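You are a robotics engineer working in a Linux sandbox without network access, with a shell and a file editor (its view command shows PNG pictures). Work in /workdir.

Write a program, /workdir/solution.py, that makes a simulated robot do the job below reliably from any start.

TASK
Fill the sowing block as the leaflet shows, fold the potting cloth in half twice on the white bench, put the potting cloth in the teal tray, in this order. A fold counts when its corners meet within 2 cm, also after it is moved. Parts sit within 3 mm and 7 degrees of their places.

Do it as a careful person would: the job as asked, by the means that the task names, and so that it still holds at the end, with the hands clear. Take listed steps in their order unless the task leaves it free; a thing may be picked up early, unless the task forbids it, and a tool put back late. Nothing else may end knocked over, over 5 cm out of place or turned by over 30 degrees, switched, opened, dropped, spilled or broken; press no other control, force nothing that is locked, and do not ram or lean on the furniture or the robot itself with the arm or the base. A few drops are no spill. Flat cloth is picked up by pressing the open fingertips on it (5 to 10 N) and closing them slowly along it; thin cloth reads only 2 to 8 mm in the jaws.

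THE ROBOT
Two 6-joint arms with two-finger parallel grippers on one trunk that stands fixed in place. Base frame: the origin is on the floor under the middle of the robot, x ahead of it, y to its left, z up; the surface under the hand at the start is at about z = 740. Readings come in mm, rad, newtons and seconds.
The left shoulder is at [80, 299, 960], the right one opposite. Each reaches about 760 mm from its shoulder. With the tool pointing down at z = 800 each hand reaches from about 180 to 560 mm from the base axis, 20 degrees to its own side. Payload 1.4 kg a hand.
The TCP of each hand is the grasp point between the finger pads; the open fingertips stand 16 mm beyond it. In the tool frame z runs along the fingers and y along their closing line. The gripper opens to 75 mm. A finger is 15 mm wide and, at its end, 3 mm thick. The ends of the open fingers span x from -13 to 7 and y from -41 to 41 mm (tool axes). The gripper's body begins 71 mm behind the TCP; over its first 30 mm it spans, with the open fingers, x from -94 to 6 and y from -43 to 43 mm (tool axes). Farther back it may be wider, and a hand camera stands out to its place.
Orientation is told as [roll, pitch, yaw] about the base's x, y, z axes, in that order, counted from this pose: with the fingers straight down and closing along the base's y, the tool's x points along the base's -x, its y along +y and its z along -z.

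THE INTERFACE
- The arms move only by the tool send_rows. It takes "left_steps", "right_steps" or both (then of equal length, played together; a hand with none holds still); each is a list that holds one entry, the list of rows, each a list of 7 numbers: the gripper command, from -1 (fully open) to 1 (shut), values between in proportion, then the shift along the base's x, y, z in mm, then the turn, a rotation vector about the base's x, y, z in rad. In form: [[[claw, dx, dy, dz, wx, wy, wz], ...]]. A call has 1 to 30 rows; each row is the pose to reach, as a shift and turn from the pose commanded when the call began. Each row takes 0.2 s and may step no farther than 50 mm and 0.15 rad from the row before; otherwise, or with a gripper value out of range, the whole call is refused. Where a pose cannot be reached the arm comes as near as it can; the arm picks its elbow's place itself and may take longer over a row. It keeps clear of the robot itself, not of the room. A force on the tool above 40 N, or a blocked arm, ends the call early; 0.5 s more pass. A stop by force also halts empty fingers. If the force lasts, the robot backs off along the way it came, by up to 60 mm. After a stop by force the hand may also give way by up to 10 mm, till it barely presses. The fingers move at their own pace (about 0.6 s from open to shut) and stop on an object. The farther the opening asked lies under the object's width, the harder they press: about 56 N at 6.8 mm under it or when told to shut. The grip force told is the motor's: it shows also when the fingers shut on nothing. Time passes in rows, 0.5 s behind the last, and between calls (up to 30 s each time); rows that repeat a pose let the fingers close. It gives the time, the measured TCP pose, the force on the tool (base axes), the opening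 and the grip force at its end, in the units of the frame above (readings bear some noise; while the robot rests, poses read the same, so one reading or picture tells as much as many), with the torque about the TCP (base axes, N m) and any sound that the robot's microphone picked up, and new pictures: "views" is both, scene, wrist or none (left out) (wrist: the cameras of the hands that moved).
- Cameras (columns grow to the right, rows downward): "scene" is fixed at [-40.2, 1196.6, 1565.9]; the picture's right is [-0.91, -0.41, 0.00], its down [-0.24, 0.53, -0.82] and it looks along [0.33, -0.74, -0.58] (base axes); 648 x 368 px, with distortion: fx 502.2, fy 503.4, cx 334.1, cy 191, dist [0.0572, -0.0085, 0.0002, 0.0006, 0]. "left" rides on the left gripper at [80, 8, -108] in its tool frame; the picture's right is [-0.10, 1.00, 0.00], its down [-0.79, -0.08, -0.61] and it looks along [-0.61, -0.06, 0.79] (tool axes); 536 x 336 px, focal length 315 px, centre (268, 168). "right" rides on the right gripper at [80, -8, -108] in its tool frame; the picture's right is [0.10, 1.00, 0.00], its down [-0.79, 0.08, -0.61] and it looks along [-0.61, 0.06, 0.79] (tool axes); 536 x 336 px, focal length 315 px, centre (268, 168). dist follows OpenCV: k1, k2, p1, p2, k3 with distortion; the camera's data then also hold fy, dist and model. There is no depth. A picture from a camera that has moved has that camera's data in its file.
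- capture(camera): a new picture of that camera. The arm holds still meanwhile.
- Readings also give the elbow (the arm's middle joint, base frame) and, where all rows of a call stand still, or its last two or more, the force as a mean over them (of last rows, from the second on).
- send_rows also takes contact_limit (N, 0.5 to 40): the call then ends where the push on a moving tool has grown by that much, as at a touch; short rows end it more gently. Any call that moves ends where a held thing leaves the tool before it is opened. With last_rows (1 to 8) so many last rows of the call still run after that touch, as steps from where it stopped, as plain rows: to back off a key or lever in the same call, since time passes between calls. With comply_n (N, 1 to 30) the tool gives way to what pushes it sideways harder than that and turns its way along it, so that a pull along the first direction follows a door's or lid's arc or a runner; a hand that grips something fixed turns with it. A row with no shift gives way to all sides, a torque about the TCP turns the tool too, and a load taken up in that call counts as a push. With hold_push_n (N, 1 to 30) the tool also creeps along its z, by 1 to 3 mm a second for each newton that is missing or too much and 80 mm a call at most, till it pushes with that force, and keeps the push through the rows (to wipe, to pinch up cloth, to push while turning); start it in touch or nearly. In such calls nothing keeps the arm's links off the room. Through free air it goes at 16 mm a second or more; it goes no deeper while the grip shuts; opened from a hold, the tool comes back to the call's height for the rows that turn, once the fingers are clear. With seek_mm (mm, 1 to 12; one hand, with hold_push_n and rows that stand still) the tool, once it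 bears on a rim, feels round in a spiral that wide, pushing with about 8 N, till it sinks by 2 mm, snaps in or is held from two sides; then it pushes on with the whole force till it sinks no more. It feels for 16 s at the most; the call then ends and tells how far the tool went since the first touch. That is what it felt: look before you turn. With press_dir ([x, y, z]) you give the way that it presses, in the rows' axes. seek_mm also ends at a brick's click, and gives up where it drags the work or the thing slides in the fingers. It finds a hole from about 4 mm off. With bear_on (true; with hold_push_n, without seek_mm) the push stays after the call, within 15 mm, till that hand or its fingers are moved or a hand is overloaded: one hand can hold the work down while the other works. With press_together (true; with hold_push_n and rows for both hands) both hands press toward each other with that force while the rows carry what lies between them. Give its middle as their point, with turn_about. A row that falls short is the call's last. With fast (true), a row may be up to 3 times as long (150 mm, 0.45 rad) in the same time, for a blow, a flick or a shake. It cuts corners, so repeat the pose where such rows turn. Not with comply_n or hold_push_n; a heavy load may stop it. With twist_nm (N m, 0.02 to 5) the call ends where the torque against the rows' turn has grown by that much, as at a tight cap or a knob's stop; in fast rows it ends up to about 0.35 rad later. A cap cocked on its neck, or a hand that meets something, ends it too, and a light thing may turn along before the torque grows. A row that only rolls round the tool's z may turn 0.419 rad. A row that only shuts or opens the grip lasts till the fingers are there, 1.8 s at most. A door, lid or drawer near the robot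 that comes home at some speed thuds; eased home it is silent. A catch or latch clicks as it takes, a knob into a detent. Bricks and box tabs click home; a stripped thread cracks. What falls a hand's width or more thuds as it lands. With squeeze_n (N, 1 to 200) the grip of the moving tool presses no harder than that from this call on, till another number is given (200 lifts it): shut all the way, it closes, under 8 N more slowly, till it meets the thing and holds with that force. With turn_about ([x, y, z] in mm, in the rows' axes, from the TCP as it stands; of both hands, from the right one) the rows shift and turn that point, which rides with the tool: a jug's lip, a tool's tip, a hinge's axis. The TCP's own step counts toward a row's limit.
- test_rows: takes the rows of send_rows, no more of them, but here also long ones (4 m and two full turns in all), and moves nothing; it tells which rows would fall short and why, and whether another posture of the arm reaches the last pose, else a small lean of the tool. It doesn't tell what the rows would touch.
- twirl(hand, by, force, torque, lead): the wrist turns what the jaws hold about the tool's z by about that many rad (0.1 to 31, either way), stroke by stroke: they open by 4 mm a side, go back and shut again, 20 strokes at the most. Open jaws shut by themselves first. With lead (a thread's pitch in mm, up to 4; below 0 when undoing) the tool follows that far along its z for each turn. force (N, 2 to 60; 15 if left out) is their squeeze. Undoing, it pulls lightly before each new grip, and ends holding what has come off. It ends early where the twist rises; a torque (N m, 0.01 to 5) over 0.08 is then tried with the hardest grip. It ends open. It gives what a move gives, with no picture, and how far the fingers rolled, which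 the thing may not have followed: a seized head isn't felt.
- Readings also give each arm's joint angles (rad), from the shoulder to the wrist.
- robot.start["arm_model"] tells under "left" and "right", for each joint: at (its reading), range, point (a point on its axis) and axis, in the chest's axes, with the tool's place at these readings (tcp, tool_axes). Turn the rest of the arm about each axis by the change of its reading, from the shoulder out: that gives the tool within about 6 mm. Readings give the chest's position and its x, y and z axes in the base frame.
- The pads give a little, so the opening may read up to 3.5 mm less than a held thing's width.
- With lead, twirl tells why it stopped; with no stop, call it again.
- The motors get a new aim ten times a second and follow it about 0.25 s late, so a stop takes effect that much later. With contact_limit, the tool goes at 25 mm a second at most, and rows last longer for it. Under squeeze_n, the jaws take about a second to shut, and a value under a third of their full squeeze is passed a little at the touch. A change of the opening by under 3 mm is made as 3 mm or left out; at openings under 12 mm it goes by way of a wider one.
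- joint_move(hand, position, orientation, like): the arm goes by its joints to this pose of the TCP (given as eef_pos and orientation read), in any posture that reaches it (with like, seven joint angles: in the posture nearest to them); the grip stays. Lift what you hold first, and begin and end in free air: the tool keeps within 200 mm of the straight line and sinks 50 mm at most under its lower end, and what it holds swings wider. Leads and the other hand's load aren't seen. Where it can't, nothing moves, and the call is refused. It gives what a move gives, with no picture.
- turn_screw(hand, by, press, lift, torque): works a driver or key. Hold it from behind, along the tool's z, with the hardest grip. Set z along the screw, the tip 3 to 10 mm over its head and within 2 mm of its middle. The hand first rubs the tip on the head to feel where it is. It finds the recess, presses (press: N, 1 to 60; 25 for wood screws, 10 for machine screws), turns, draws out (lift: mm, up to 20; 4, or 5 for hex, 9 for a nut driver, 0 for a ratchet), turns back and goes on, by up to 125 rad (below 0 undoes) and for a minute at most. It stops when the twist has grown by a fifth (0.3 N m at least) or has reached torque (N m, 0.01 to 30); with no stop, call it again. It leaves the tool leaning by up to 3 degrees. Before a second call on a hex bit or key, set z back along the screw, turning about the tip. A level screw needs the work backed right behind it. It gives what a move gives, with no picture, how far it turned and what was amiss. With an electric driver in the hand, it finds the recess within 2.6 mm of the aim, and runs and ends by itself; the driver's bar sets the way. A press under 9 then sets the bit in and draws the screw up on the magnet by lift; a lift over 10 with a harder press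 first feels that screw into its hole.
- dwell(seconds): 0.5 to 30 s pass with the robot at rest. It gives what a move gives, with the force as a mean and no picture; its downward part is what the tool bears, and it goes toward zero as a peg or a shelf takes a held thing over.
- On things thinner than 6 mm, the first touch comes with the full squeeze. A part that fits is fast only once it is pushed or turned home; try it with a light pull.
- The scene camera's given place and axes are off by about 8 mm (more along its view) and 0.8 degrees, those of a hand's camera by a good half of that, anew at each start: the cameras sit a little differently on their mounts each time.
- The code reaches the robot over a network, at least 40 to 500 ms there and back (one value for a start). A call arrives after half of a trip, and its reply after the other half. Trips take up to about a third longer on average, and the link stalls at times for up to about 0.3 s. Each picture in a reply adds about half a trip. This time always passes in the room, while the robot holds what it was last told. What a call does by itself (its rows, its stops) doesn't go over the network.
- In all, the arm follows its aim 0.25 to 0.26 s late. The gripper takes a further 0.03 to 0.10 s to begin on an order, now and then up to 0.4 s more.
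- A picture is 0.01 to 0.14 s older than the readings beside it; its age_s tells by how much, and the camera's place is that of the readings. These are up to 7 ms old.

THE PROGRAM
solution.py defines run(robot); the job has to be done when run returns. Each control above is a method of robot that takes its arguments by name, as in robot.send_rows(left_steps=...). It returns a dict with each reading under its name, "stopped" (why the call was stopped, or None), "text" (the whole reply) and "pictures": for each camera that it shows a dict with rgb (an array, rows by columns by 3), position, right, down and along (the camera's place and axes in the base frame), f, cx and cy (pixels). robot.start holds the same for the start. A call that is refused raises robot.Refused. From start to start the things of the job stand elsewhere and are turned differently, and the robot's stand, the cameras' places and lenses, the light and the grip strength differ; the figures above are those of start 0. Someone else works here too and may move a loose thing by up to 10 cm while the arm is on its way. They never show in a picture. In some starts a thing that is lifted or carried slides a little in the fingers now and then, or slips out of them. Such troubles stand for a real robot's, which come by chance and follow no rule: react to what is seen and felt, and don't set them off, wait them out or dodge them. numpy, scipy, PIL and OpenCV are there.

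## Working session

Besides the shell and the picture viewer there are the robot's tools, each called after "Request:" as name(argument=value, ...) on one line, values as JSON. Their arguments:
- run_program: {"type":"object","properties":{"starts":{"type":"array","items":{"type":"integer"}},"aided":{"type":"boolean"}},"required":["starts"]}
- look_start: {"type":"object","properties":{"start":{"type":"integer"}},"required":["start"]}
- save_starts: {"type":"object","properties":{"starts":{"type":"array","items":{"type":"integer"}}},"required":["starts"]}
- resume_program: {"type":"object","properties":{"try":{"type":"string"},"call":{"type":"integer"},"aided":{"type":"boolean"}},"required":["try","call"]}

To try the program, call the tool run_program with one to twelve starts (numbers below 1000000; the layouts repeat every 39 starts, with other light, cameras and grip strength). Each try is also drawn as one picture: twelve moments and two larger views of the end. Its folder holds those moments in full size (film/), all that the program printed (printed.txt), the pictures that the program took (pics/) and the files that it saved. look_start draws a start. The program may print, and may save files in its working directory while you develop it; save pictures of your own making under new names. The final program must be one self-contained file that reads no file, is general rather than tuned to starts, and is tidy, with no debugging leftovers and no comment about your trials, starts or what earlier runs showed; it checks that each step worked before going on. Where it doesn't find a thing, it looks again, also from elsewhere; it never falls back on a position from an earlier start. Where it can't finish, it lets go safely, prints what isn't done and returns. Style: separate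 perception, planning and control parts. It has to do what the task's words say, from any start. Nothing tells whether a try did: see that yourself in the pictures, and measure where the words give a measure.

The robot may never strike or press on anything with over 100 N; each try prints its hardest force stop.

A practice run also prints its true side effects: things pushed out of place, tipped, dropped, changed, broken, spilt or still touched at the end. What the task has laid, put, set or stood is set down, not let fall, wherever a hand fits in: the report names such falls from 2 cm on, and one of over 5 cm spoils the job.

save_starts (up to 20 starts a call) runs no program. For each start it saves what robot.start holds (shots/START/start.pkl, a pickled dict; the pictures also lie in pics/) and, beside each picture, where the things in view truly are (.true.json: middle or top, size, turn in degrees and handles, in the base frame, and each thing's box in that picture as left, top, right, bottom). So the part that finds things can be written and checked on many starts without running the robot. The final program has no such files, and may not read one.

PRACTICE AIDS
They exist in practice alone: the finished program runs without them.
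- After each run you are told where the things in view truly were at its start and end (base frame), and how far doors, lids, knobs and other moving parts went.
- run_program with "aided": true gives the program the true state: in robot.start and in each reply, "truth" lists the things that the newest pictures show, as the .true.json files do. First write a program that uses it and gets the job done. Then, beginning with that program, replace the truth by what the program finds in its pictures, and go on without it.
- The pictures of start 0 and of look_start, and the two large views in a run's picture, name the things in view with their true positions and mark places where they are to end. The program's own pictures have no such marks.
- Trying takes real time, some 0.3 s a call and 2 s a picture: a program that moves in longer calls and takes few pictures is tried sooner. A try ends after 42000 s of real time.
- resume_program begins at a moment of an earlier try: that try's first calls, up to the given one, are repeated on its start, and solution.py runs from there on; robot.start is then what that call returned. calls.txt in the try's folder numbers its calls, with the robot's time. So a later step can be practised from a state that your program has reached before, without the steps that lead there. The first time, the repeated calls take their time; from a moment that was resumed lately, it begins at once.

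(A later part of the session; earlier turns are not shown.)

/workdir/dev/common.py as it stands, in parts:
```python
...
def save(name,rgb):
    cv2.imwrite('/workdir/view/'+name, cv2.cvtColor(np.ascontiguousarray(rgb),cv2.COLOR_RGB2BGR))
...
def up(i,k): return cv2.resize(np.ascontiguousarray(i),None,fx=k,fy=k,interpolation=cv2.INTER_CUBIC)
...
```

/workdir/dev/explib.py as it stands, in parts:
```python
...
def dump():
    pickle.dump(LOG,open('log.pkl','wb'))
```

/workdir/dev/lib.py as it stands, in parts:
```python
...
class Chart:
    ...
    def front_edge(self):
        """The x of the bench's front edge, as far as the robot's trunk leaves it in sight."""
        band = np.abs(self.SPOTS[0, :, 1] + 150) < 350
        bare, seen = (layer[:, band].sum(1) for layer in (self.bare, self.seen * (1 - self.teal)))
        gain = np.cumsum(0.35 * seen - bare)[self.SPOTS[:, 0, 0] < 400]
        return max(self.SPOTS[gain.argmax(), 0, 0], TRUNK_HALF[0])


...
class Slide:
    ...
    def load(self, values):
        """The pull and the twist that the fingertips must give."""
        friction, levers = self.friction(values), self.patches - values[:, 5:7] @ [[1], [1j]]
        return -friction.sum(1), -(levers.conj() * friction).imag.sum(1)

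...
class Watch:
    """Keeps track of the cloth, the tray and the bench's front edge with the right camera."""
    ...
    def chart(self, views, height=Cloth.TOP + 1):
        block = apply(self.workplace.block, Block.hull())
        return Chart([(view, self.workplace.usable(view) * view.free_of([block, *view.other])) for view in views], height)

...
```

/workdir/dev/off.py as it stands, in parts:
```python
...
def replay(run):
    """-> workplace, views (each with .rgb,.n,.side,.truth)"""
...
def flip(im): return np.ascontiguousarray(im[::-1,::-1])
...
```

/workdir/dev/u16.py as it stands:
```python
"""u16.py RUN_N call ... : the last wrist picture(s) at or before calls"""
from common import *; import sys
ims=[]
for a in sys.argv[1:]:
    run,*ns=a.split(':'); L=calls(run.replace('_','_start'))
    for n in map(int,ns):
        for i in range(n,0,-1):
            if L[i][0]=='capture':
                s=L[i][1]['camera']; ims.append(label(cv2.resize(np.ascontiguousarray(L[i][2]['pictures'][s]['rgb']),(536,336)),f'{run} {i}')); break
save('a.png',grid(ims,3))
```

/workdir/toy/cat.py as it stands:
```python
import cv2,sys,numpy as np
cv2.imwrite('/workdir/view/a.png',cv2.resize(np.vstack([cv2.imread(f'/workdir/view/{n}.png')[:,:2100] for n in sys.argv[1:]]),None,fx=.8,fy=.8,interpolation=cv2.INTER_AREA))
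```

```bash
cd /workdir/dev; cat > /tmp/a1.py <<'E'
from off import *
W,V=replay('140_start445')
print([(v.n,v.side) for v in V if v.n>395])
Vs=[v for v in V if 405<v.n<=445 and v.side=='right']
w=Watch(W)
for k in (4,6,len(Vs)):
    print(k, w.chart(Vs[:k]).front_edge())
ch=w.chart(Vs)
im=(np.dstack([ch.cloth,ch.bare,ch.teal])*255).astype(np.uint8)
im[ch.seen<.5]=80
save(up(flip(im),2),'/workdir/view/a.png') if 0 else None
from PIL import Image
Image.fromarray(up(flip(im),2)).save('/workdir/view/a.png')
print({k:(v.get('middle'),v.get('size'),v.get('top')) for k,v in W.T.items() if 'bench' in k or 'cloth' in k})
E
PYTHONPATH=. python3 /tmp/a1.py; sed -n 205,222p ../runs/140_start445/log.txt | cut -c1-200
```

```text
[376 610s]   down -3 0.0 [ 0.26 -0.78  3.48] [-0.6  0.5  2.7]
[380 614s]   refit leaf brush [-0.35 -1.92 -0.06  0.25  0.19  0.  ] 0.52 0.73 112
[384 623s] block again [499.06 246.35 767.5 ] 0.83 144
[393 647s] seated blue seed tube [-0.15 -0.88  0.61  0.59  0.05 -0.  ] 0.64 0.6
[393 647s] seated yellow seed tube [ 0.23  0.11  0.98  0.79  0.28 -0.  ] 0.63 0.54
[393 647s] seated red seed tube [-0.66  0.72  0.42  0.88  0.89 -0.  ] 0.65 0.6
[393 647s] seated purple seed tube [-0.33 -0.12  0.46 -0.18  0.06 -0.  ] 0.68 0.67
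[393 647s] seated green seed tube [-0.29 -1.16  0.09  0.29 -0.17  0.  ] 0.63 0.56
[393 647s] seated dust blower [ 0.64 -0.17  1.07  0.54  0.12 -0.  ] 0.74 0.7
[393 647s] seated soil tamper [ 0.93  0.12  2.06  0.44  0.08 -0.  ] 0.73 0.71
[393 647s] seated seedling dibber [-0.86 -0.6  -0.18  0.01 -0.44 -0.  ] 0.86 0.73
[393 647s] seated dropper bottle [ 1.15 -0.71  3.1  -0.42 -0.7  -0.  ] 0.77 0.73
[393 647s] seated leaf brush [-0.   -0.92  0.3   0.24 -0.19 -0.  ] 0.7 0.64
[436 723s]   search teal tray (array([ 496.23, -457.63,   79.47]), np.float64(1.0), np.float64(2.2))
[445 738s]   search potting cloth (array([463.14,  -7.81,   9.46]), np.float64(0.0), np.float64(10.0))
[454 750s]   search potting cloth (array([475.06, -87.57,   2.23]), np.float64(0.0), np.float64(10.0))
[463 765s]   search potting cloth (array([492.66, -78.63, -93.21]), np.float64(0.05), np.float64(9.5))
[472 782s]   search potting cloth (array([ 591.38, -292.31, -144.33]), np.float64(0.05), np.float64(9.5))Traceback (most recent call last):
  File "/tmp/a1.py", line 1, in <module>
    from off import *
  File "/workdir/dev/off.py", line 4, in <module>
    exec(''.join(open(f).read() for f in sorted(glob.glob('/workdir/src/*.py')))+open('/workdir/dev/devhead.py').read())
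    ~~~~^^^^^^^^^^^^^^^^^^^^^^^^^^^^^^^^^^^^^^^^^^^^^^^^^^^^^^^^^^^^^^^^^^^^^^^^^^^^^^^^^^^^^^^^^^^^^^^^^^^^^^^^^^^^^^^^
  File "<string>", line 10, in <module>
ModuleNotFoundError: No module named 'cv2'
```

View /workdir/view/a.png

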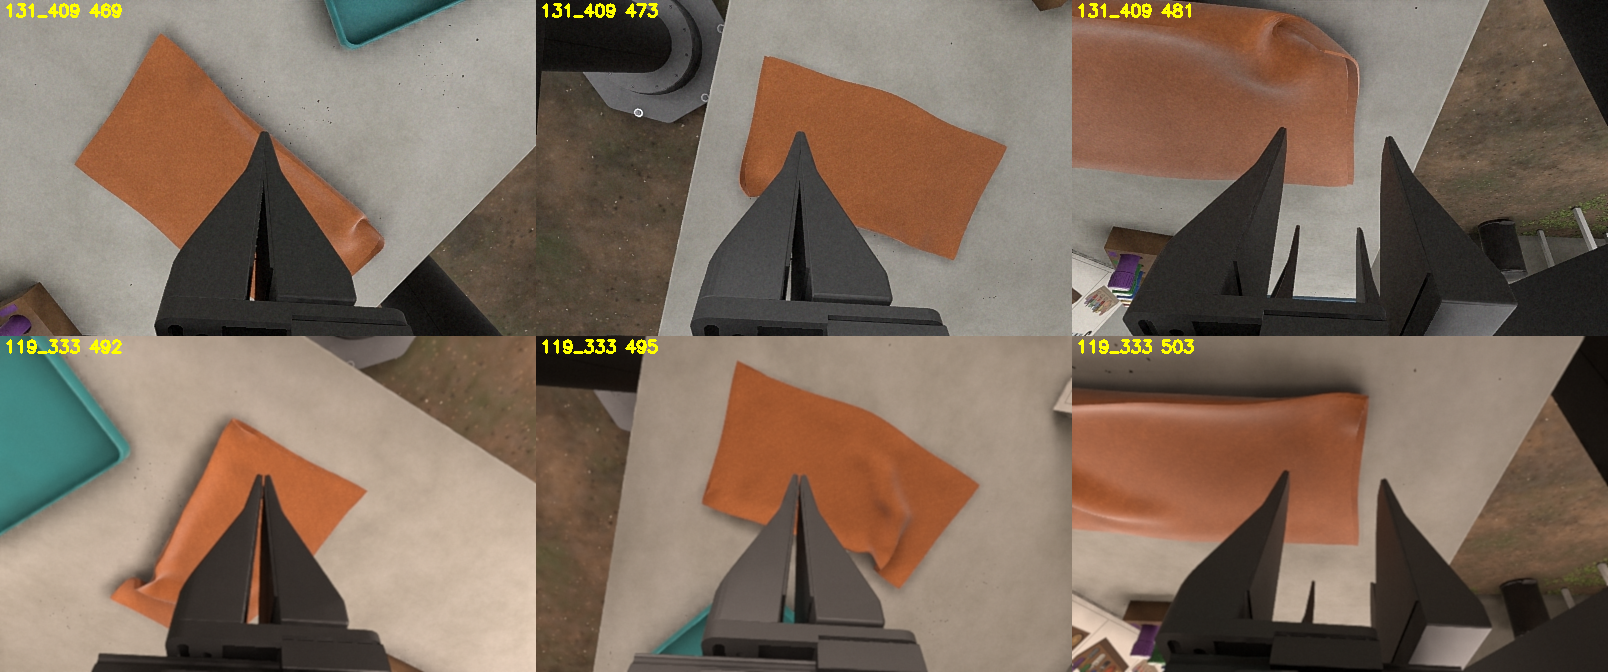

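```bash
cd /workdir/dev; PYTHONPATH=.:$PYTHONPATH python3 /tmp/a1.py
```

```text
[(396, 'left'), (399, 'left'), (402, 'left'), (405, 'left'), (408, 'left'), (412, 'right'), (415, 'right'), (418, 'right'), (421, 'right'), (424, 'right'), (427, 'right'), (430, 'right'), (433, 'right'), (436, 'right'), (439, 'right'), (442, 'right'), (445, 'right'), (448, 'right'), (451, 'right'), (454, 'right'), (457, 'right'), (460, 'right'), (463, 'right'), (466, 'right'), (469, 'right'), (472, 'right')]Traceback (most recent call last):
  File "/tmp/a1.py", line 7, in <module>
    print(k, w.chart(Vs[:k]).front_edge())
             ~~~~~~~^^^^^^^^
  File "<string>", line 2481, in chart
  File "<string>", line 77, in apply
TypeError: 'NoneType' object is not subscriptable
```

View /workdir/view/a.png

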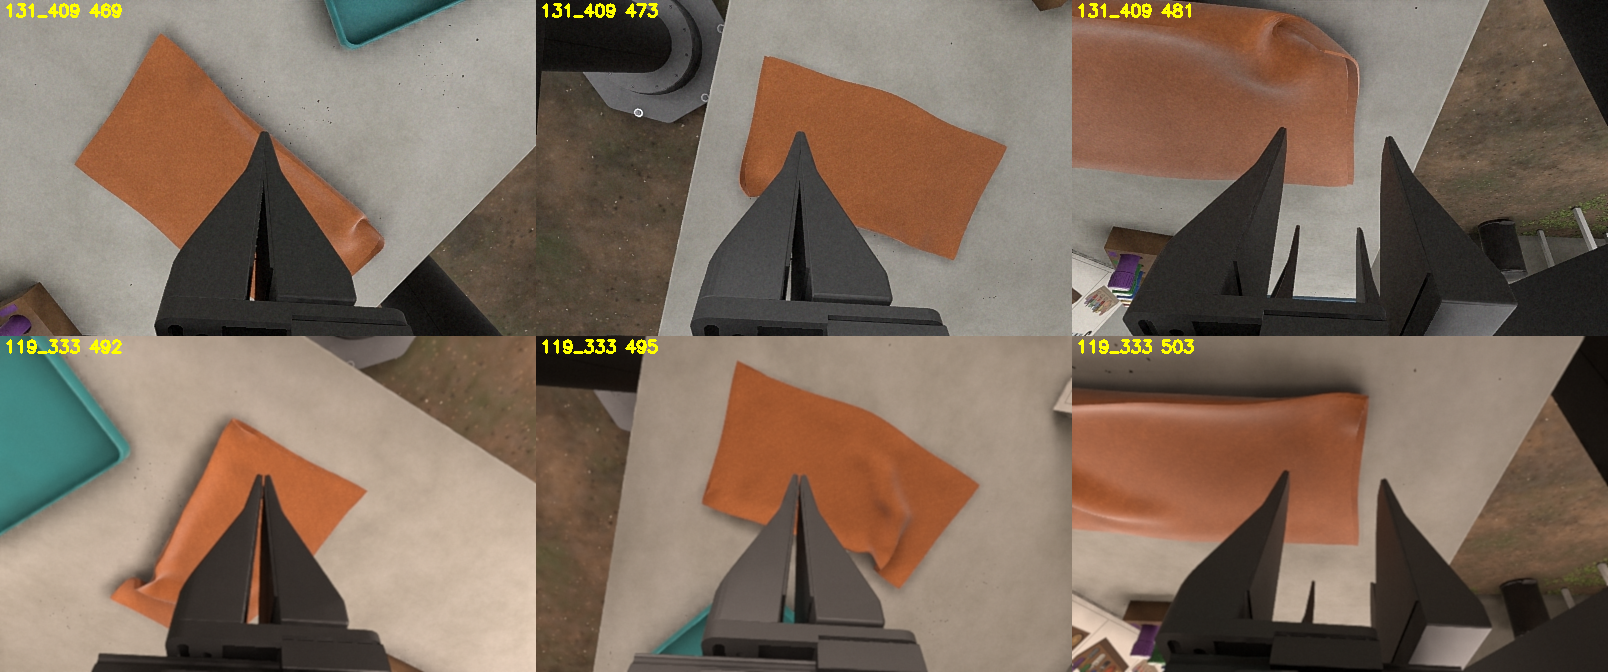

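```bash
cd /workdir/dev; ls ../runs/140_start445 | head -20; sed -i 's/^w=Watch(W)/W.block=frame_at([499,246],0) if W.block is None else W.block\nw=Watch(W)/' /tmp/a1.py;  PYTHONPATH=.:$PYTHONPATH python3 /tmp/a1.py && cp ../view/a.png ../view/b.png && python3 u16.py 140_445:412 140_445:415 140_445:418 140_445:421 140_445:424 140_445:427 140_445:439 140_445:442 140_445:445
```

```text
calls.txt
film
film.png
log.pkl
log.txt
m0065_part.jpg
m0069_part.jpg
m0074_held.jpg
m0078_block.jpg
m0078_held.jpg
m0082_block.jpg
m0082_held.jpg
m0090_part.jpg
m0095_part.jpg
m0099_part.jpg
m0105_held.jpg
m0109_block.jpg
m0109_held.jpg
m0113_block.jpg
m0113_held.jpg
[(396, 'left'), (399, 'left'), (402, 'left'), (405, 'left'), (408, 'left'), (412, 'right'), (415, 'right'), (418, 'right'), (421, 'right'), (424, 'right'), (427, 'right'), (430, 'right'), (433, 'right'), (436, 'right'), (439, 'right'), (442, 'right'), (445, 'right'), (448, 'right'), (451, 'right'), (454, 'right'), (457, 'right'), (460, 'right'), (463, 'right'), (466, 'right'), (469, 'right'), (472, 'right')]
4 398.0
6 398.0
12 398.0
{'potting cloth': (None, None, None), 'white bench': (None, [1290.0, 690.0], [498.0, -50.0, 740.0])}
```

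View /workdir/view/b.png

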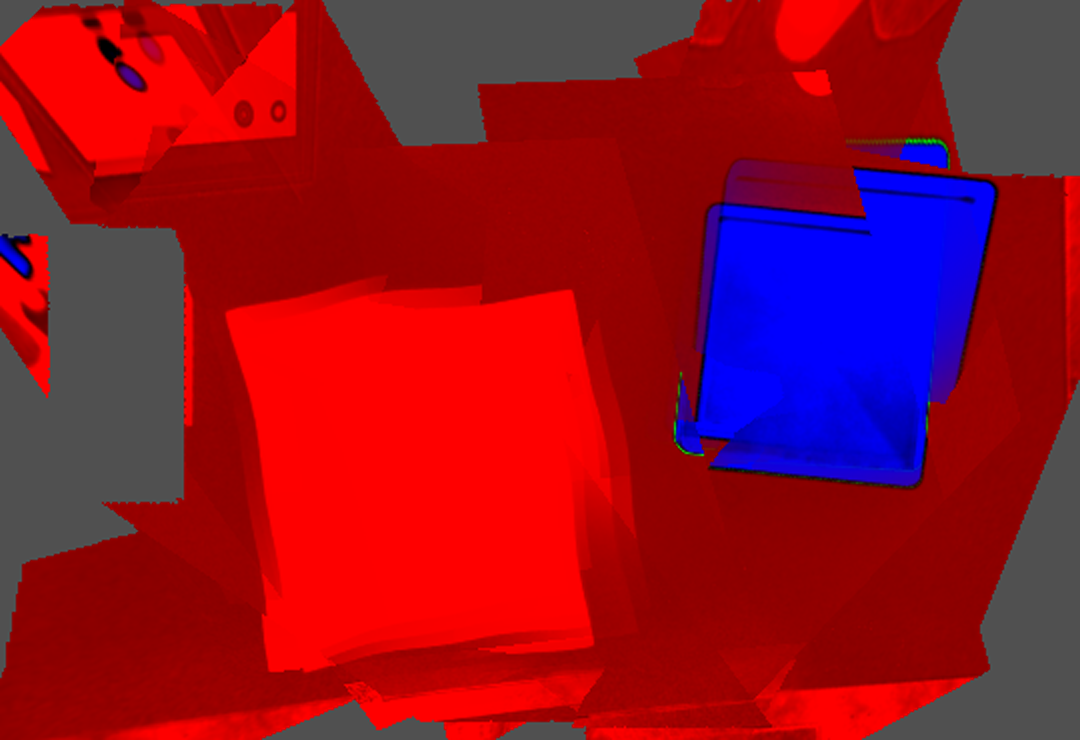

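View /workdir/view/a.png

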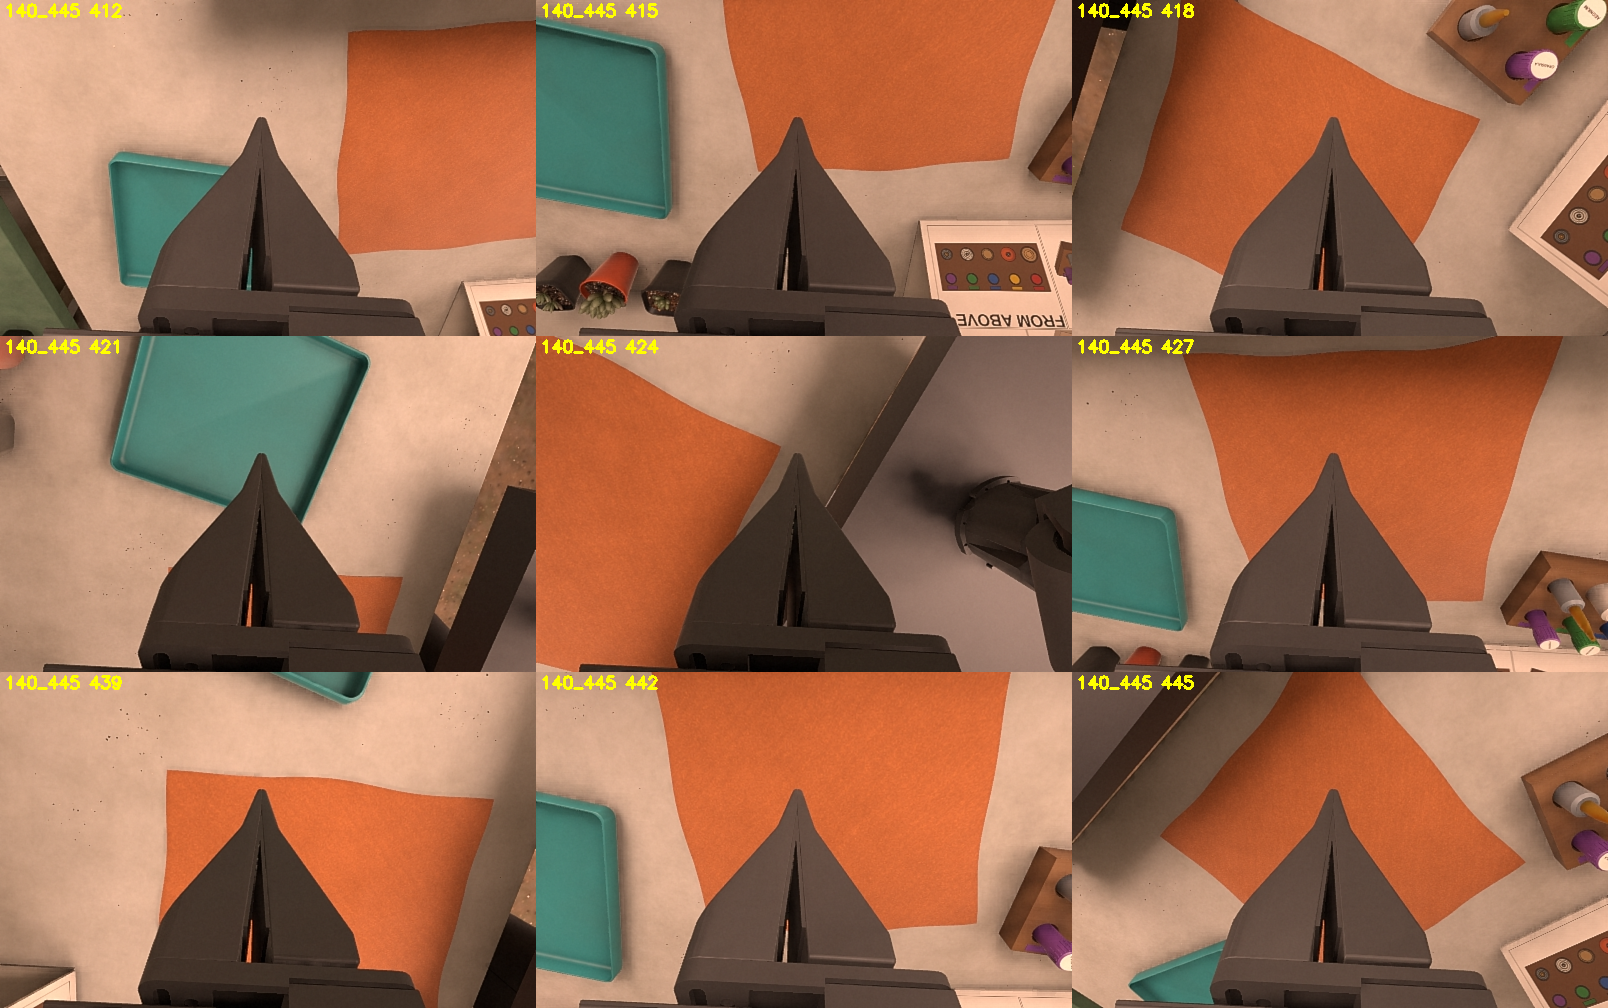

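```bash
cd /workdir; cat src/20_see.py
```

```text
# ======================================================================================================
# Perception: pictures and edges
# ======================================================================================================

def sample(image, pixels):
    """The image's values at sub-pixel places of any array shape; zero outside."""
    flat = np.zeros((-(-max(pixels.size, 2) // 1024) * 512, 2), np.float32)
    count = pixels.size // 2
    flat[:count] = pixels.reshape(-1, 2)
    values = cv2.remap(image, flat.reshape(-1, 512, 2), None, cv2.INTER_LINEAR)
    return values.reshape(len(flat), -1)[:count].reshape(pixels.shape[:-1] + image.shape[2:])


def soft(value, low, high):
    """0 at low, 1 at high, linear between."""
    return np.clip((value - low) / (high - low), 0, 1).astype(np.float32)


class Lens:
    """A pinhole camera model."""

    def __init__(self, picture):
        self.focal = picture["f"]
        self.centre = np.array([picture["cx"], picture["cy"]]) - 0.5
        self.shape = picture["rgb"].shape[:2]

    def project(self, camera, points):
        local = apply(np.linalg.inv(camera), points)
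        pixels = local[..., :2] / np.maximum(local[..., 2:], 1.0) * self.focal + self.centre
        return np.clip(pixels, -5000, 5000)

    def free_of(self, camera, hulls, margin=3):
        """1 where none of the convex bodies covers the picture, with a margin in pixels."""
        free = np.ones(self.shape, np.uint8)
        for hull in hulls:
            if apply(np.linalg.inv(camera), hull)[:, 2].min() > 5:
                cv2.fillConvexPoly(free, cv2.convexHull(np.round(self.project(camera, hull)).astype(np.int32)), 0)
        kernel = np.ones((2 * margin + 1,) * 2, np.uint8)
        return cv2.erode(free, kernel, borderType=cv2.BORDER_CONSTANT, borderValue=0).astype(np.float32)


class View:
    """A picture of a hand camera, with colours told relative to the bench's white.

    load and other are the hulls of what the hand holds, in the tool frame, and of the other arm.
    """

    def __init__(self, picture, rig, joints, gap, load=(), other=()):
        self.rig, self.lens, self.joints, self.gap, self.load, self.other = rig, rig.lens, joints, gap, load, other
        rgb = picture["rgb"].astype(np.float32)
        self.edges = cv2.GaussianBlur(np.sqrt(rgb + 8), (0, 0), 0.7)
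        right, down = (cv2.Sobel(self.edges, -1, *order, scale=1 / 8) for order in ((1, 0), (0, 1)))
        self.tensor = cv2.GaussianBlur(np.dstack([(right * right).sum(2), (right * down).sum(2), (down * down).sum(2)]), (0, 0), 1.2)
        self.place()
        smooth = cv2.GaussianBlur(rgb, (0, 0), 0.8) + 6
        relative = smooth / self.bench_white(smooth)
        self.light = relative.mean(2)
        self.red = np.log(relative[..., 0] / relative[..., 1])
        self.blue = np.log(relative[..., 2] / relative[..., 1])

    def place(self, pitch=0.0):
        """Take the camera's pose from the rig's present calibration, with the wrist pitched by so much more."""
        self.tool = self.rig.tool(self.joints + pitch * np.eye(6)[3])
        self.camera = self.tool @ self.rig.mount
        pixels = grid_of(*map(np.arange, self.lens.shape))[:, ::-1]
        beyond = np.abs(self.on_plane(pixels, TRUNK_MIDDLE[2] + TRUNK_HALF[2]) - TRUNK_MIDDLE) - TRUNK_HALF
        past_trunk = (beyond[:, :2].max(1) > 8) | (self.camera[0, 3] > 250) | (self.camera[2, 3] < 860)
        self.free = self.lens.free_of(self.rig.mount, Hand.hulls(self.gap)) * past_trunk.reshape(self.lens.shape)

    def bench_white(self, rgb):
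        pixels = grid_of(np.arange(0, self.lens.shape[1], 4), np.arange(0, self.lens.shape[0], 4))
        colours, spots = sample(rgb, pixels), self.on_plane(pixels, BENCH)
        plain = ((sample(self.free, pixels) > 0.5) & (colours.max(1) < 1.35 * colours.min(1)) & (colours[:, 1] > 100)
                 & (np.abs(spots[:, 0] - 450) < 300) & (np.abs(spots[:, 1]) < 650))
        if plain.sum() > 150:
            self.rig.white = np.median(colours[plain], 0)
        return self.rig.white

    def project(self, points):
        return self.lens.project(self.camera, points)

    def on_plane(self, pixels, height):
        rays = np.concatenate([(pixels - self.lens.centre) / self.lens.focal, np.ones_like(pixels[..., :1])], -1)
        rays = rays @ self.camera[:3, :3].T
        return self.camera[:3, 3] + rays * (height - self.camera[2, 3]) / np.minimum(rays[..., 2:], -1e-3)

    def free_of(self, hulls, margin=2):
        return self.free * self.lens.free_of(self.camera, hulls, margin)

    def normals(self, points, directions):
        """Pixels of points on an edge, and the edge's normals in the picture."""
        pixels = self.project(points)
        along = unit(self.project(points + directions * 0.5) - pixels)
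        return pixels, along[..., ::-1] * [1, -1]

    def find_edges(self, pixels, normals, reach):
        """Offset and weight of the strongest colour edge within reach along each normal."""
        steps = np.arange(-reach - 0.5, reach + 0.51, 0.25)
        profile = sample(self.edges, pixels[:, None] + steps[:, None] * normals[:, None])
        slope, steps = np.linalg.norm(profile[:, 4:] - profile[:, :-4], axis=2), steps[2:-2]
        peak, strength = slope.argmax(1), slope.max(1)
        crest = np.maximum(slope - 0.8 * strength[:, None], 0) * (np.abs(steps - steps[peak, None]) < 1.1)
        offsets = (crest * steps).sum(1) / (crest.sum(1) + 1e-9)
        return offsets, np.minimum(strength / 1.2, 1) * (peak > 0) * (peak < len(steps) - 1)


@dataclass
class Fit:
    pose: np.ndarray
    covariance: np.ndarray
    support: float
    count: int


def spread_of(shift, turn, axes=np.eye(3)):
    """Information matrix of a pose known to these standard deviations along and about the axes."""
    scaled = np.kron(np.eye(2), axes) / np.r_[np.broadcast_to(shift, 3), np.broadcast_to(turn, 3)]
    return scaled @ scaled.T


def snap(view, usable, outline, pose, shifts):
    """Of the shifted poses, the one whose outline lies on the strongest edges, and that strength from 0 to 1."""
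    points, directions = outline(apply(np.linalg.inv(pose), view.camera[:3, 3]))
    normals = view.normals(apply(pose, points), directions @ pose[:3, :3].T)[1]
    pixels = view.project(apply(pose, points) + shifts[:, None])
    step = np.linalg.norm(sample(view.edges, pixels + 0.8 * normals) - sample(view.edges, pixels - 0.8 * normals), axis=2)
    seen = sample(usable, pixels)
    strengths = (seen * step / (step + 0.9)).sum(1) / (seen.sum(1) + 0.2 * len(points))
    return shifted(pose, shifts[strengths.argmax()]), strengths.max()


def align(sights, outline, pose, information, reaches, prior=None):
    """Move a thing's pose till its outline lies on the edges in the pictures.

    sights are pairs of a view and a mask of its usable pixels; information tells how firmly the pose is tied to
    the prior. The support is the share of the visible outline that ends on an edge.
    """
    prior = pose if prior is None else prior
    hessian, support, count = information, 0.0, 0
    for reach in reaches:
        found = []
        for view, usable in sights:
            points, directions = outline(apply(np.linalg.inv(pose), view.camera[:3, 3]))
            pixels, normals = view.normals(apply(pose, points), directions @ pose[:3, :3].T)
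            seen = sample(usable, pixels) > 0.99
            offsets, weights = view.find_edges(pixels[seen], normals[seen], reach)
            found.append((view, points[seen], pixels[seen] + normals[seen] * offsets[:, None], normals[seen], weights))
        weights = np.concatenate([entry[4] for entry in found])

        def misses(trial):
            return np.concatenate([((view.project(apply(trial, points)) - goals) * normals).sum(1)
                                   for view, points, goals, normals, _ in found])

        for _ in range(3):
            miss = misses(pose)
            slopes = np.array([(misses(nudged(pose, step)) - miss) / step.sum()
                               for step in np.diag([0.01] * 3 + [1e-4] * 3)])
            weighted = slopes * (weights**2 / (1 + (miss / max(reach / 4, 0.4))**2))
            hessian = weighted @ slopes.T + information
            pose = nudged(pose, -np.linalg.solve(hessian, weighted @ miss + information @ twist_between(prior, pose)))
        count = len(weights)
        support = ((np.abs(misses(pose)) < 0.8) & (weights > 0.2)).sum() / max(count, 1)
    return Fit(pose, np.linalg.inv(hessian), support, count)


# ======================================================================================================
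# Perception: the block, and what it tells about the arms
# ======================================================================================================

def levelled(block):
    return pose_of([*block[:2, 3], Block.TOP], about(2, heading(block[:3, 0])))


def search_block(view, usable, middle, span, yaws):
    """The likeliest level pose of the block's pattern of wood and holes, within span of middle."""
    cell = 4.0
    wood = soft(view.red, 0.15, 0.3) * soft(-view.blue, 0.15, 0.3) * soft(view.light, 0.12, 0.2) * soft(view.light, 0.8, 0.6)
    around_light = cv2.morphologyEx(view.light, cv2.MORPH_CLOSE, np.ones((41, 41), np.uint8))
    evidence = np.dstack([2 * wood - 1, soft(view.light / around_light, 0.85, 0.55) * 2]) * usable[..., None]
    offsets = np.arange(-(span + 160) // cell, (span + 160) // cell + 1) * cell
    spots = grid_of(middle[0] + offsets, middle[1] + offsets, [Block.TOP]).reshape(len(offsets), -1, 3)
    woods, darks = cv2.split(sample(evidence, view.project(spots)))
    stencil = grid_of(np.arange(-38, 39) * cell, np.arange(-38, 39) * cell, [0])
    inside = (np.abs(spots[..., :2] - middle[:2]) <= span).all(-1)
    toward = -view.camera[:3, 2]
    best = (-np.inf, None)
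    for yaw in yaws:
        local = stencil @ about(2, yaw)
        rim = (np.linalg.norm(local[:, None] - Block.HOLES, axis=2) - Block.BORES).min(1)
        edge = (np.abs(local[:, :2]) - Block.HALF).max(1)
        zones = [(edge < -2) & (rim > 2), (edge > 4) & (edge < 14) & (stencil @ toward < 0), rim < -2]
        top, around, holes = ((zone / zone.sum()).reshape(77, 77).astype(np.float32) for zone in zones)
        score = np.where(inside, cv2.filter2D(woods, -1, top - 0.5 * around) + cv2.filter2D(darks, -1, holes - top), -9)
        if score.max() > best[0]:
            best = (score.max(), pose_of(spots[np.unravel_index(score.argmax(), score.shape)], about(2, yaw)))
    return best[1]


def fit_block(view, usable, guess, shift=25.0, turn=4 * DEG, reaches=(9, 6, 4, 3, 2, 1.5)):
    """The block's edge fit from a guess that may be off by so much. Edge-on it has no support, as any line would match."""
    fit = align([(view, usable)], Block.outline, guess, spread_of(shift, turn), reaches)
    if unit(apply(np.linalg.inv(fit.pose), view.camera[:3, 3]))[2] < 0.25:
        fit.support = 0.0
    return fit


def find_block(view, usable_at, middle, span, yaws, flips=(0.0,)):
    """The best edge fit of the block around the search's result, which may be a hole's pitch off.

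    usable_at gives the usable pixels for a pose of the block, or for an unknown one.
    """
    guess = search_block(view, usable_at(None), middle, span, yaws)
    guesses = [guess @ pose_of([slide, 0, 0], about(2, flip)) for slide in (0, -51, 51) for flip in flips]
    return max((fit_block(view, usable_at(guess), guess) for guess in guesses), key=lambda fit: fit.support * min(fit.count, 200))


class Rig:
    """Where an arm's tool and camera truly are, given its joint readings.

    The errors are a shift and turn of the workspace, which the joints follow only so far, joint offsets, sag under
    the hand's weight, and a shift and turn of the tool. The tool's place reads about true at the workspace's middle.
    """

    USUAL = np.r_[0, 0, 2, np.array([0, -0.5, 0, *[0] * 6, 0.25, 0.25, 0.8, 0.4]) * DEG, 0.7, 0, -1.1, 0, 0, 0]
    SPREAD = np.r_[12, 8, 3, np.array([0.3, 0.5, 1, 1, 0.3, 0.3, 2.8, 1.5, 3, 0.3, 0.4, 0.6, 0.7]) * DEG, [0.8] * 3, [0.25 * DEG] * 3]
    FOLLOWED = 0.15

    def __init__(self, start, side):
        picture = start["pictures"][side]
        self.kinematics, self.lens = Kinematics(start, side), Lens(picture)
        self.middle = np.array([400, self.kinematics.base[1], 850])
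        self.errors = self.USUAL
        self.white = np.full(3, 180.0, np.float32)
        axes = rot(rotvec(np.array([picture["right"], picture["down"], picture["along"]]).T))
        self.mount = np.linalg.inv(read_pose(start, side)) @ pose_of(picture["position"], axes)

    def bend(self, joints, errors):
        kinematics, small = self.kinematics, 1e-3
        move = pose_of(self.middle + small * errors[:3], rot(small * errors[3:6])) @ pose_of(-self.middle)
        follow = (kinematics.inverse(move @ kinematics.forward(joints)) - joints) / small
        follow *= self.FOLLOWED / np.maximum(np.abs(follow).max(-1, keepdims=True), self.FOLLOWED)
        return follow + errors[6:12] + kinematics.levers(joints) * np.r_[0, errors[12:16], 0]

    def tool(self, joints, errors=None):
        errors = self.errors if errors is None else errors
        return self.kinematics.forward(joints + self.bend(joints, errors)) @ pose_of(errors[16:19], rot(errors[19:]))

    def joints_for(self, tool, rounds=5):
        """The readings at which the tool truly has this pose."""
        joints = true = self.kinematics.inverse(tool @ np.linalg.inv(pose_of(self.errors[16:19], rot(self.errors[19:]))))
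        for _ in range(rounds):
            joints = true - self.bend(joints, self.errors)
        return np.where(true[..., 2:3] > self.FOLLOWED, joints, true)

    def fit_mount(self, view):
        """Correct the camera's place on the hand by the fingers' outline; tells whether that was found."""
        points, directions = Hand.outline(view.gap)
        normals = view.normals(apply(view.tool, points), directions @ view.tool[:3, :3].T)[1]
        grey = cv2.GaussianBlur(view.edges.mean(2), (0, 0), 2)
        slope = np.dstack([cv2.Sobel(grey, -1, 1, 0), cv2.Sobel(grey, -1, 0, 1)])
        shifts = grid_of(*[np.arange(-12, 12.1, 1.5)] * 3)
        across = (sample(slope, view.project(apply(view.tool, points + shifts[:, None]))) * normals).sum(2)
        guess = view.tool @ pose_of(shifts[np.minimum(np.abs(across), 3).sum(1).argmax()])
        fit = align([(view, self.lens.free_of(view.camera, []))], lambda eye: (points, directions), guess,
                    spread_of(8, 0.4 * DEG), (5, 3, 2, 1.5), view.tool)
        if fit.support > 0.6:
            self.mount = np.linalg.inv(fit.pose) @ view.camera
            view.place()
        return fit.support > 0.6


def read_pose(reply, side):
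    axes = Rotation.from_euler("xyz", reply[side + "_orientation"]).as_matrix() @ about(1, np.pi)
    return pose_of(reply[side + "_eef_pos"], axes)


class Sighting:
    """The block's pose as one camera saw it, with the means to weigh a miss against it.

    Sightings with the same stay number saw the block at the same place.
    """

    def __init__(self, view, fit, stay):
        self.rig, self.joints, self.support, self.stay = view.rig, view.joints, fit.support, stay
        self.seen = np.linalg.inv(view.tool) @ fit.pose
        lever = fit.pose[:3, 3] - apply(view.tool, [0, 0, -170])
        play = np.block([[np.eye(3), np.cross(np.eye(3), lever).T], [np.zeros((3, 3)), np.eye(3)]])
        play = play * np.r_[[0.5] * 3, [0.12 * DEG] * 3]
        self.whiten = np.linalg.inv(np.linalg.cholesky(fit.covariance + play @ play.T))


def calibrate(sightings):
    """Fit the rigs' errors and the block's places to the sightings; gives its last place and each sighting's miss."""
    rigs, size = list(dict.fromkeys(sighting.rig for sighting in sightings)), len(Rig.SPREAD)
    joints, seen, whiten, stays = (np.array([getattr(sighting, name) for sighting in sightings])
                                   for name in ("joints", "seen", "whiten", "stay"))
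    owners = np.array([rigs.index(sighting.rig) for sighting in sightings])

    def unpack(values):
        scaled, places = values[:size * len(rigs)].reshape(-1, size), values[size * len(rigs):].reshape(-1, 3)
        blocks = pose_of(places * [1, 1, 0] + Block.TOP * UP, about(2, places[:, 2] / 100))
        return Rig.USUAL + scaled * Rig.SPREAD, blocks

    def misses(values):
        errors, blocks = unpack(values)
        tools, middles = np.zeros(seen.shape), []
        for k, rig in enumerate(rigs):
            poses = rig.tool(np.r_[joints[owners == k], [rig.kinematics.inverse(tool_pose(rig.middle))]], errors[k])
            tools[owners == k] = poses[:-1]
            middles.append((poses[-1, :3, 3] - rig.middle - [-1, -1, 2]) / 1.5)
        twists = twist_between(blocks[stays], tools @ seen)
        return np.concatenate([(whiten @ twists[..., None]).ravel(), *middles, values[:size * len(rigs)]])

    guess = [(rig.errors - Rig.USUAL) / Rig.SPREAD for rig in rigs]
    for k in np.unique(stays, return_index=True)[1]:
        block = sightings[k].rig.tool(joints[k]) @ seen[k]
        guess.append([*block[:2, 3], 100 * heading(block[:3, 0])])
    solution = least_squares(misses, np.concatenate(guess), loss="soft_l1", f_scale=2.5, max_nfev=20)
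    errors, blocks = unpack(solution.x)
    for rig, found in zip(rigs, errors):
        rig.errors = found
    return blocks[-1], np.linalg.norm(solution.fun[:6 * len(sightings)].reshape(-1, 6), axis=1)
```

```bash
cd /workdir/dev; sed -n 1,60p common.py; ls -d ../runs/*/log.pkl | wc -l; ls ../runs/140_start445/pics | head -5; ls ../runs/140_start445/pics | wc -l; du -sh ../runs/140_start445/log.pkl; ls -d ../runs/* | wc -l; ls ../shots | wc -l; cat ../runs/140_start445/pics/000_right.json
```

```text
import pickle, json, numpy as np, cv2
def load(s):
    return pickle.load(open(f'/workdir/shots/{s}/start.pkl','rb'))
def truth(s):
    T={}
    for c in ('scene','left','right'):
        for t in json.load(open(f'/workdir/shots/{s}/pics/000_{c}.true.json'))['things']:
            T.setdefault(t['name'],t)
    return T
def save(name,rgb):
    cv2.imwrite('/workdir/view/'+name, cv2.cvtColor(np.ascontiguousarray(rgb),cv2.COLOR_RGB2BGR))
def grid(ims,n):
    h=max(i.shape[0] for i in ims); w=max(i.shape[1] for i in ims)
    out=np.zeros((h*((len(ims)+n-1)//n),w*n,3),np.uint8)
    for k,i in enumerate(ims):
        out[(k//n)*h:(k//n)*h+i.shape[0],(k%n)*w:(k%n)*w+i.shape[1]]=i
    return out
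def label(im,t):
    im=np.ascontiguousarray(im).copy()
    cv2.putText(im,str(t),(4,16),cv2.FONT_HERSHEY_SIMPLEX,0.55,(255,255,0),2)
    return im
from scipy.spatial.transform import Rotation as Rot
def up(i,k): return cv2.resize(np.ascontiguousarray(i),None,fx=k,fy=k,interpolation=cv2.INTER_CUBIC)
def rlog(d): return pickle.load(open(f'/workdir/runs/{d}/log.pkl','rb'))
def calls(d):
    f=open(f'/workdir/runs/{d}/log.pkl','rb'); out=[]
    while True:
        try: out.append(pickle.load(f))
        except Exception: return out
def scatter(x,y,c=None,xl=None,yl=None,title='',size=260,step=None):
    x,y=np.asarray(x,float),np.asarray(y,float); xl=xl or (x.min(),x.max()); yl=yl or (y.min(),y.max()); im=np.full((size,size,3),255,np.uint8)
    f=lambda a,b:(int((a-xl[0])/(xl[1]-xl[0])*size),int(size-(b-yl[0])/(yl[1]-yl[0])*size))
    if step:
        for a in np.arange(np.ceil(xl[0]/step)*step,xl[1],step): cv2.line(im,f(a,yl[0]),f(a,yl[1]),(225,)*3 if a else (120,)*3)
        for a in np.arange(np.ceil(yl[0]/step)*step,yl[1],step): cv2.line(im,f(xl[0],a),f(xl[1],a),(225,)*3 if a else (120,)*3)
    c=np.zeros(len(x)) if c is None else (np.asarray(c,float)-np.min(c))/(np.ptp(c)+1e-9)
    for a,b,k in zip(x,y,c): cv2.circle(im,f(a,b),2,(int(255*k),0,int(255*(1-k))),-1)
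    cv2.rectangle(im,(0,0),(size-1,size-1),(0,0,0)); cv2.putText(im,title,(4,14),0,.45,(0,0,0)); return im
348
000_left.json
000_left.png
000_right.json
000_right.png
000_scene.json
236
63M	../runs/140_start445/log.pkl
623
50
{"position": [192.2, -30.6, 1096.5], "right": [-0.1015, 0.9947, 0.0133], "down": [0.7855, 0.0719, 0.6146], "along": [0.6105, 0.0728, -0.7887], "f": 315.3, "cx": 268.0, "cy": 168.0, "age_s": 0.039}
```

```bash
cd /workdir/dev; cat > /tmp/a2.py <<'E'
import glob,os,json,numpy as np,cv2,pickle
best={}
for d in sorted(glob.glob('/workdir/runs/*_start*')):
    s=int(d.split('start')[1].split('_')[0]); n=len(glob.glob(d+'/pics/*.png'))
    if n>best.get(s,(0,))[0]: best[s]=(n,d)
def cols(f):
    im=cv2.imread(f)[...,::-1].astype(np.float32); j=json.load(open(f[:-3]+'json'))
    im=cv2.GaussianBlur(im,(0,0),.8)+6
    v,u=np.mgrid[2:336:4,2:536:4]; c=im[v,u].reshape(-1,3); u=u.ravel(); v=v.ravel()
    r=np.outer((u-268)/315,j['right'])+np.outer((v-168)/315,j['down'])+j['along']
    p=j['position']+r*(740-j['position'][2])/np.minimum(r[:,2:],-1e-3)
    ok=(np.abs(p[:,0]-450)<300)&(np.abs(p[:,1])<650)&(c[:,1]>100)&~((v>110)&(np.abs(u-262)<70+(v-110)*.6))
    return c[ok].astype(np.uint16)
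out={}
for s,(n,d) in best.items():
    if n<30: continue
    for side in('left','right'):
        fs=sorted(glob.glob(f'{d}/pics/*_{side}.png'))
        if len(fs)<6: continue
        out[s,side]=(d,[cols(f) for f in [fs[0]]+fs[1::max(1,len(fs)//10)]])
pickle.dump(out,open('/tmp/casts.pkl','wb'))
print(len(out))
E
time python3 /tmp/a2.py; cat > /tmp/a3.py <<'E'
import pickle,numpy as np
out=pickle.load(open('/tmp/casts.pkl','rb'))
R=[]
for k,(d,cs) in out.items():
    ms=[]
    for c in cs:
        c=c.astype(float); p=c[c.max(1)<1.7*c.min(1)]
        ms.append(np.r_[np.median(p,0),len(p)] if len(p)>150 else np.full(4,np.nan))
    ms=np.array(ms); m=np.nanmedian(np.log(ms[:,[0,2]]/ms[:,1:2]),0); f=np.log(ms[0,[0,2]]/ms[0,1])
    R.append((k[0],k[1]=='right',*m,*(f-m),np.nanmedian(ms[:,1]),ms[0,3]))
R=np.array(R); np.set_printoptions(precision=3,suppress=True,linewidth=150)
q=[0,1,5,25,50,75,95,99,100]
for i,n in enumerate(['r/g','b/g','first r','first b','G','count']): print(n,np.nanpercentile(R[:,i+2],q))
rb=np.exp(R[:,2]-R[:,3]); print('R/B',np.percentile(rb,q),np.isnan(R[:,4]).sum())
print(np.c_[R[:,:4],rb][np.argsort(-rb)[:12]])
E
python3 /tmp/a3.py
```

```text
325
r/g [-0.099 -0.02   0.     0.026  0.047  0.066  0.097  0.113  0.234]
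b/g [-0.186 -0.128 -0.103 -0.078 -0.056 -0.028  0.     0.016  0.031]
first r [-0.021 -0.019 -0.007 -0.002  0.     0.004  0.012  0.028  0.085]
first b [-0.012 -0.008 -0.004 -0.001  0.001  0.004  0.008  0.013  0.019]
G [125.   134.86 145.5  160.5  169.   179.5  194.   205.28 209.5 ]
count [ 790.   1084.44 1525.   2883.   3705.   4187.   4782.   5161.   5421.  ]
R/B [0.882 0.978 1.005 1.062 1.105 1.152 1.212 1.249 1.522] 0
[[445.      1.      0.234  -0.186   1.522]
 [ 41.      0.      0.141  -0.128   1.309]
 [314.      1.      0.088  -0.147   1.265]
 [356.      0.      0.096  -0.127   1.25 ]
 [333.      1.      0.106  -0.114   1.245]
 [410.      1.      0.113  -0.099   1.236]
 [349.      0.      0.119  -0.086   1.228]
 [400.      1.      0.087  -0.118   1.227]
 [339.      0.      0.1    -0.105   1.227]
 [162.      1.      0.095  -0.109   1.226]
 [404.      0.      0.09   -0.11    1.222]
 [ 20.      0.      0.111  -0.086   1.218]]
real	1m4.167s
user	0m45.842s
sys	0m14.432s
```

```bash
cd /workdir/dev; cat > /tmp/a4.py <<'E'
import pickle,numpy as np,cv2
out=pickle.load(open('/tmp/casts.pkl','rb'))
R=[]
for k,(d,cs) in out.items():
    ms=[]
    for c in cs:
        c=c.astype(float); p=c[c.max(1)<1.7*c.min(1)]
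        ms.append(np.r_[np.median(p,0),len(p)] if len(p)>150 else np.full(4,np.nan))
    ms=np.array(ms); L=np.log(ms[:,[0,2]]/ms[:,1:2]); m=np.nanmedian(L,0)
    if k[0]==445: print(k,L.T.round(2),ms[:,1])
    im=cv2.imread(f'{d}/pics/000_{k[1]}.png')
    if im is None: continue
    c=im[...,::-1].reshape(-1,3)+6.
    p=c[(c.max(1)<1.8*c.min(1))&(c[:,1]>100)]; w=np.median(p,0)
    R.append((k[0],k[1]=='right',*(np.log(w[[0,2]]/w[1])-m),len(p)/len(c)))
R=np.array(R); np.set_printoptions(precision=3,suppress=True,linewidth=150)
q=[0,1,5,25,50,75,95,99,100]
for i,n in enumerate(['first r','first b','share']): print(n,np.nanpercentile(R[:,i+2],q))
print(R[np.argsort(-np.abs(R[:,2:4]).max(1))[:5]])
E
python3 /tmp/a4.py; grep -n "white" ../src/*.py | cut -c1-150
```

```text
(445, 'left') [[ 0.09  0.09  0.1   0.09  0.1   0.09  0.1   0.09  0.1   0.09  0.09  0.09]
 [-0.09 -0.09 -0.1  -0.1  -0.1  -0.09 -0.09 -0.09 -0.09 -0.09 -0.09 -0.09]] [188. 189. 164. 185. 150. 193. 173. 199. 183. 186. 192. 184.]
(445, 'right') [[ 0.24  0.24  0.23  0.23  0.23  0.23  0.24  0.23  0.24  0.23  0.23  0.24
   0.23  0.24  0.24]
 [-0.18 -0.19 -0.19 -0.19 -0.19 -0.19 -0.17 -0.19 -0.19 -0.19 -0.18 -0.19
  -0.19 -0.19 -0.18]] [155. 151. 164. 171. 156. 153. 156. 159. 162. 177. 167. 151. 165. 166.
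 166.]
first r [-0.181 -0.019 -0.006 -0.001  0.001  0.005  0.019  0.036  0.046]
first b [-0.012 -0.006 -0.005 -0.001  0.001  0.006  0.057  0.094  0.121]
share [0.268 0.289 0.329 0.38  0.458 0.519 0.595 0.647 0.705]
[[329.      0.     -0.181   0.084   0.705]
 [315.      0.      0.001   0.121   0.693]
 [343.      0.      0.021   0.101   0.482]
 [145.      0.      0.03    0.099   0.561]
 [439.      0.      0.029   0.095   0.582]]
../src/20_see.py:45:    """A picture of a hand camera, with colours told relative to the bench's white.
../src/20_see.py:58:        relative = smooth / self.bench_white(smooth)
../src/20_see.py:72:    def bench_white(self, rgb):
../src/20_see.py:78:            self.rig.white = np.median(colours[plain], 0)
../src/20_see.py:79:        return self.rig.white
../src/20_see.py:235:        self.white = np.full(3, 180.0, np.float32)
../src/20_see.py:291:        self.whiten = np.linalg.inv(np.linalg.cholesky(fit.covariance + play @ play.T))
../src/20_see.py:297:    joints, seen, whiten, stays = (np.array([getattr(sighting, name) for sighting in sightings])
../src/20_see.py:298:                                   for name in ("joints", "seen", "whiten", "stay"))
../src/20_see.py:314:        return np.concatenate([(whiten @ twists[..., None]).ravel(), *middles, values[:size * len(rigs)]])[ WARN:0@0.202] global loadsave.cpp:275 findDecoder imread_('/workdir/runs/087_start69/pics/000_right.png'): can't open/read file: check file path/integrity
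```

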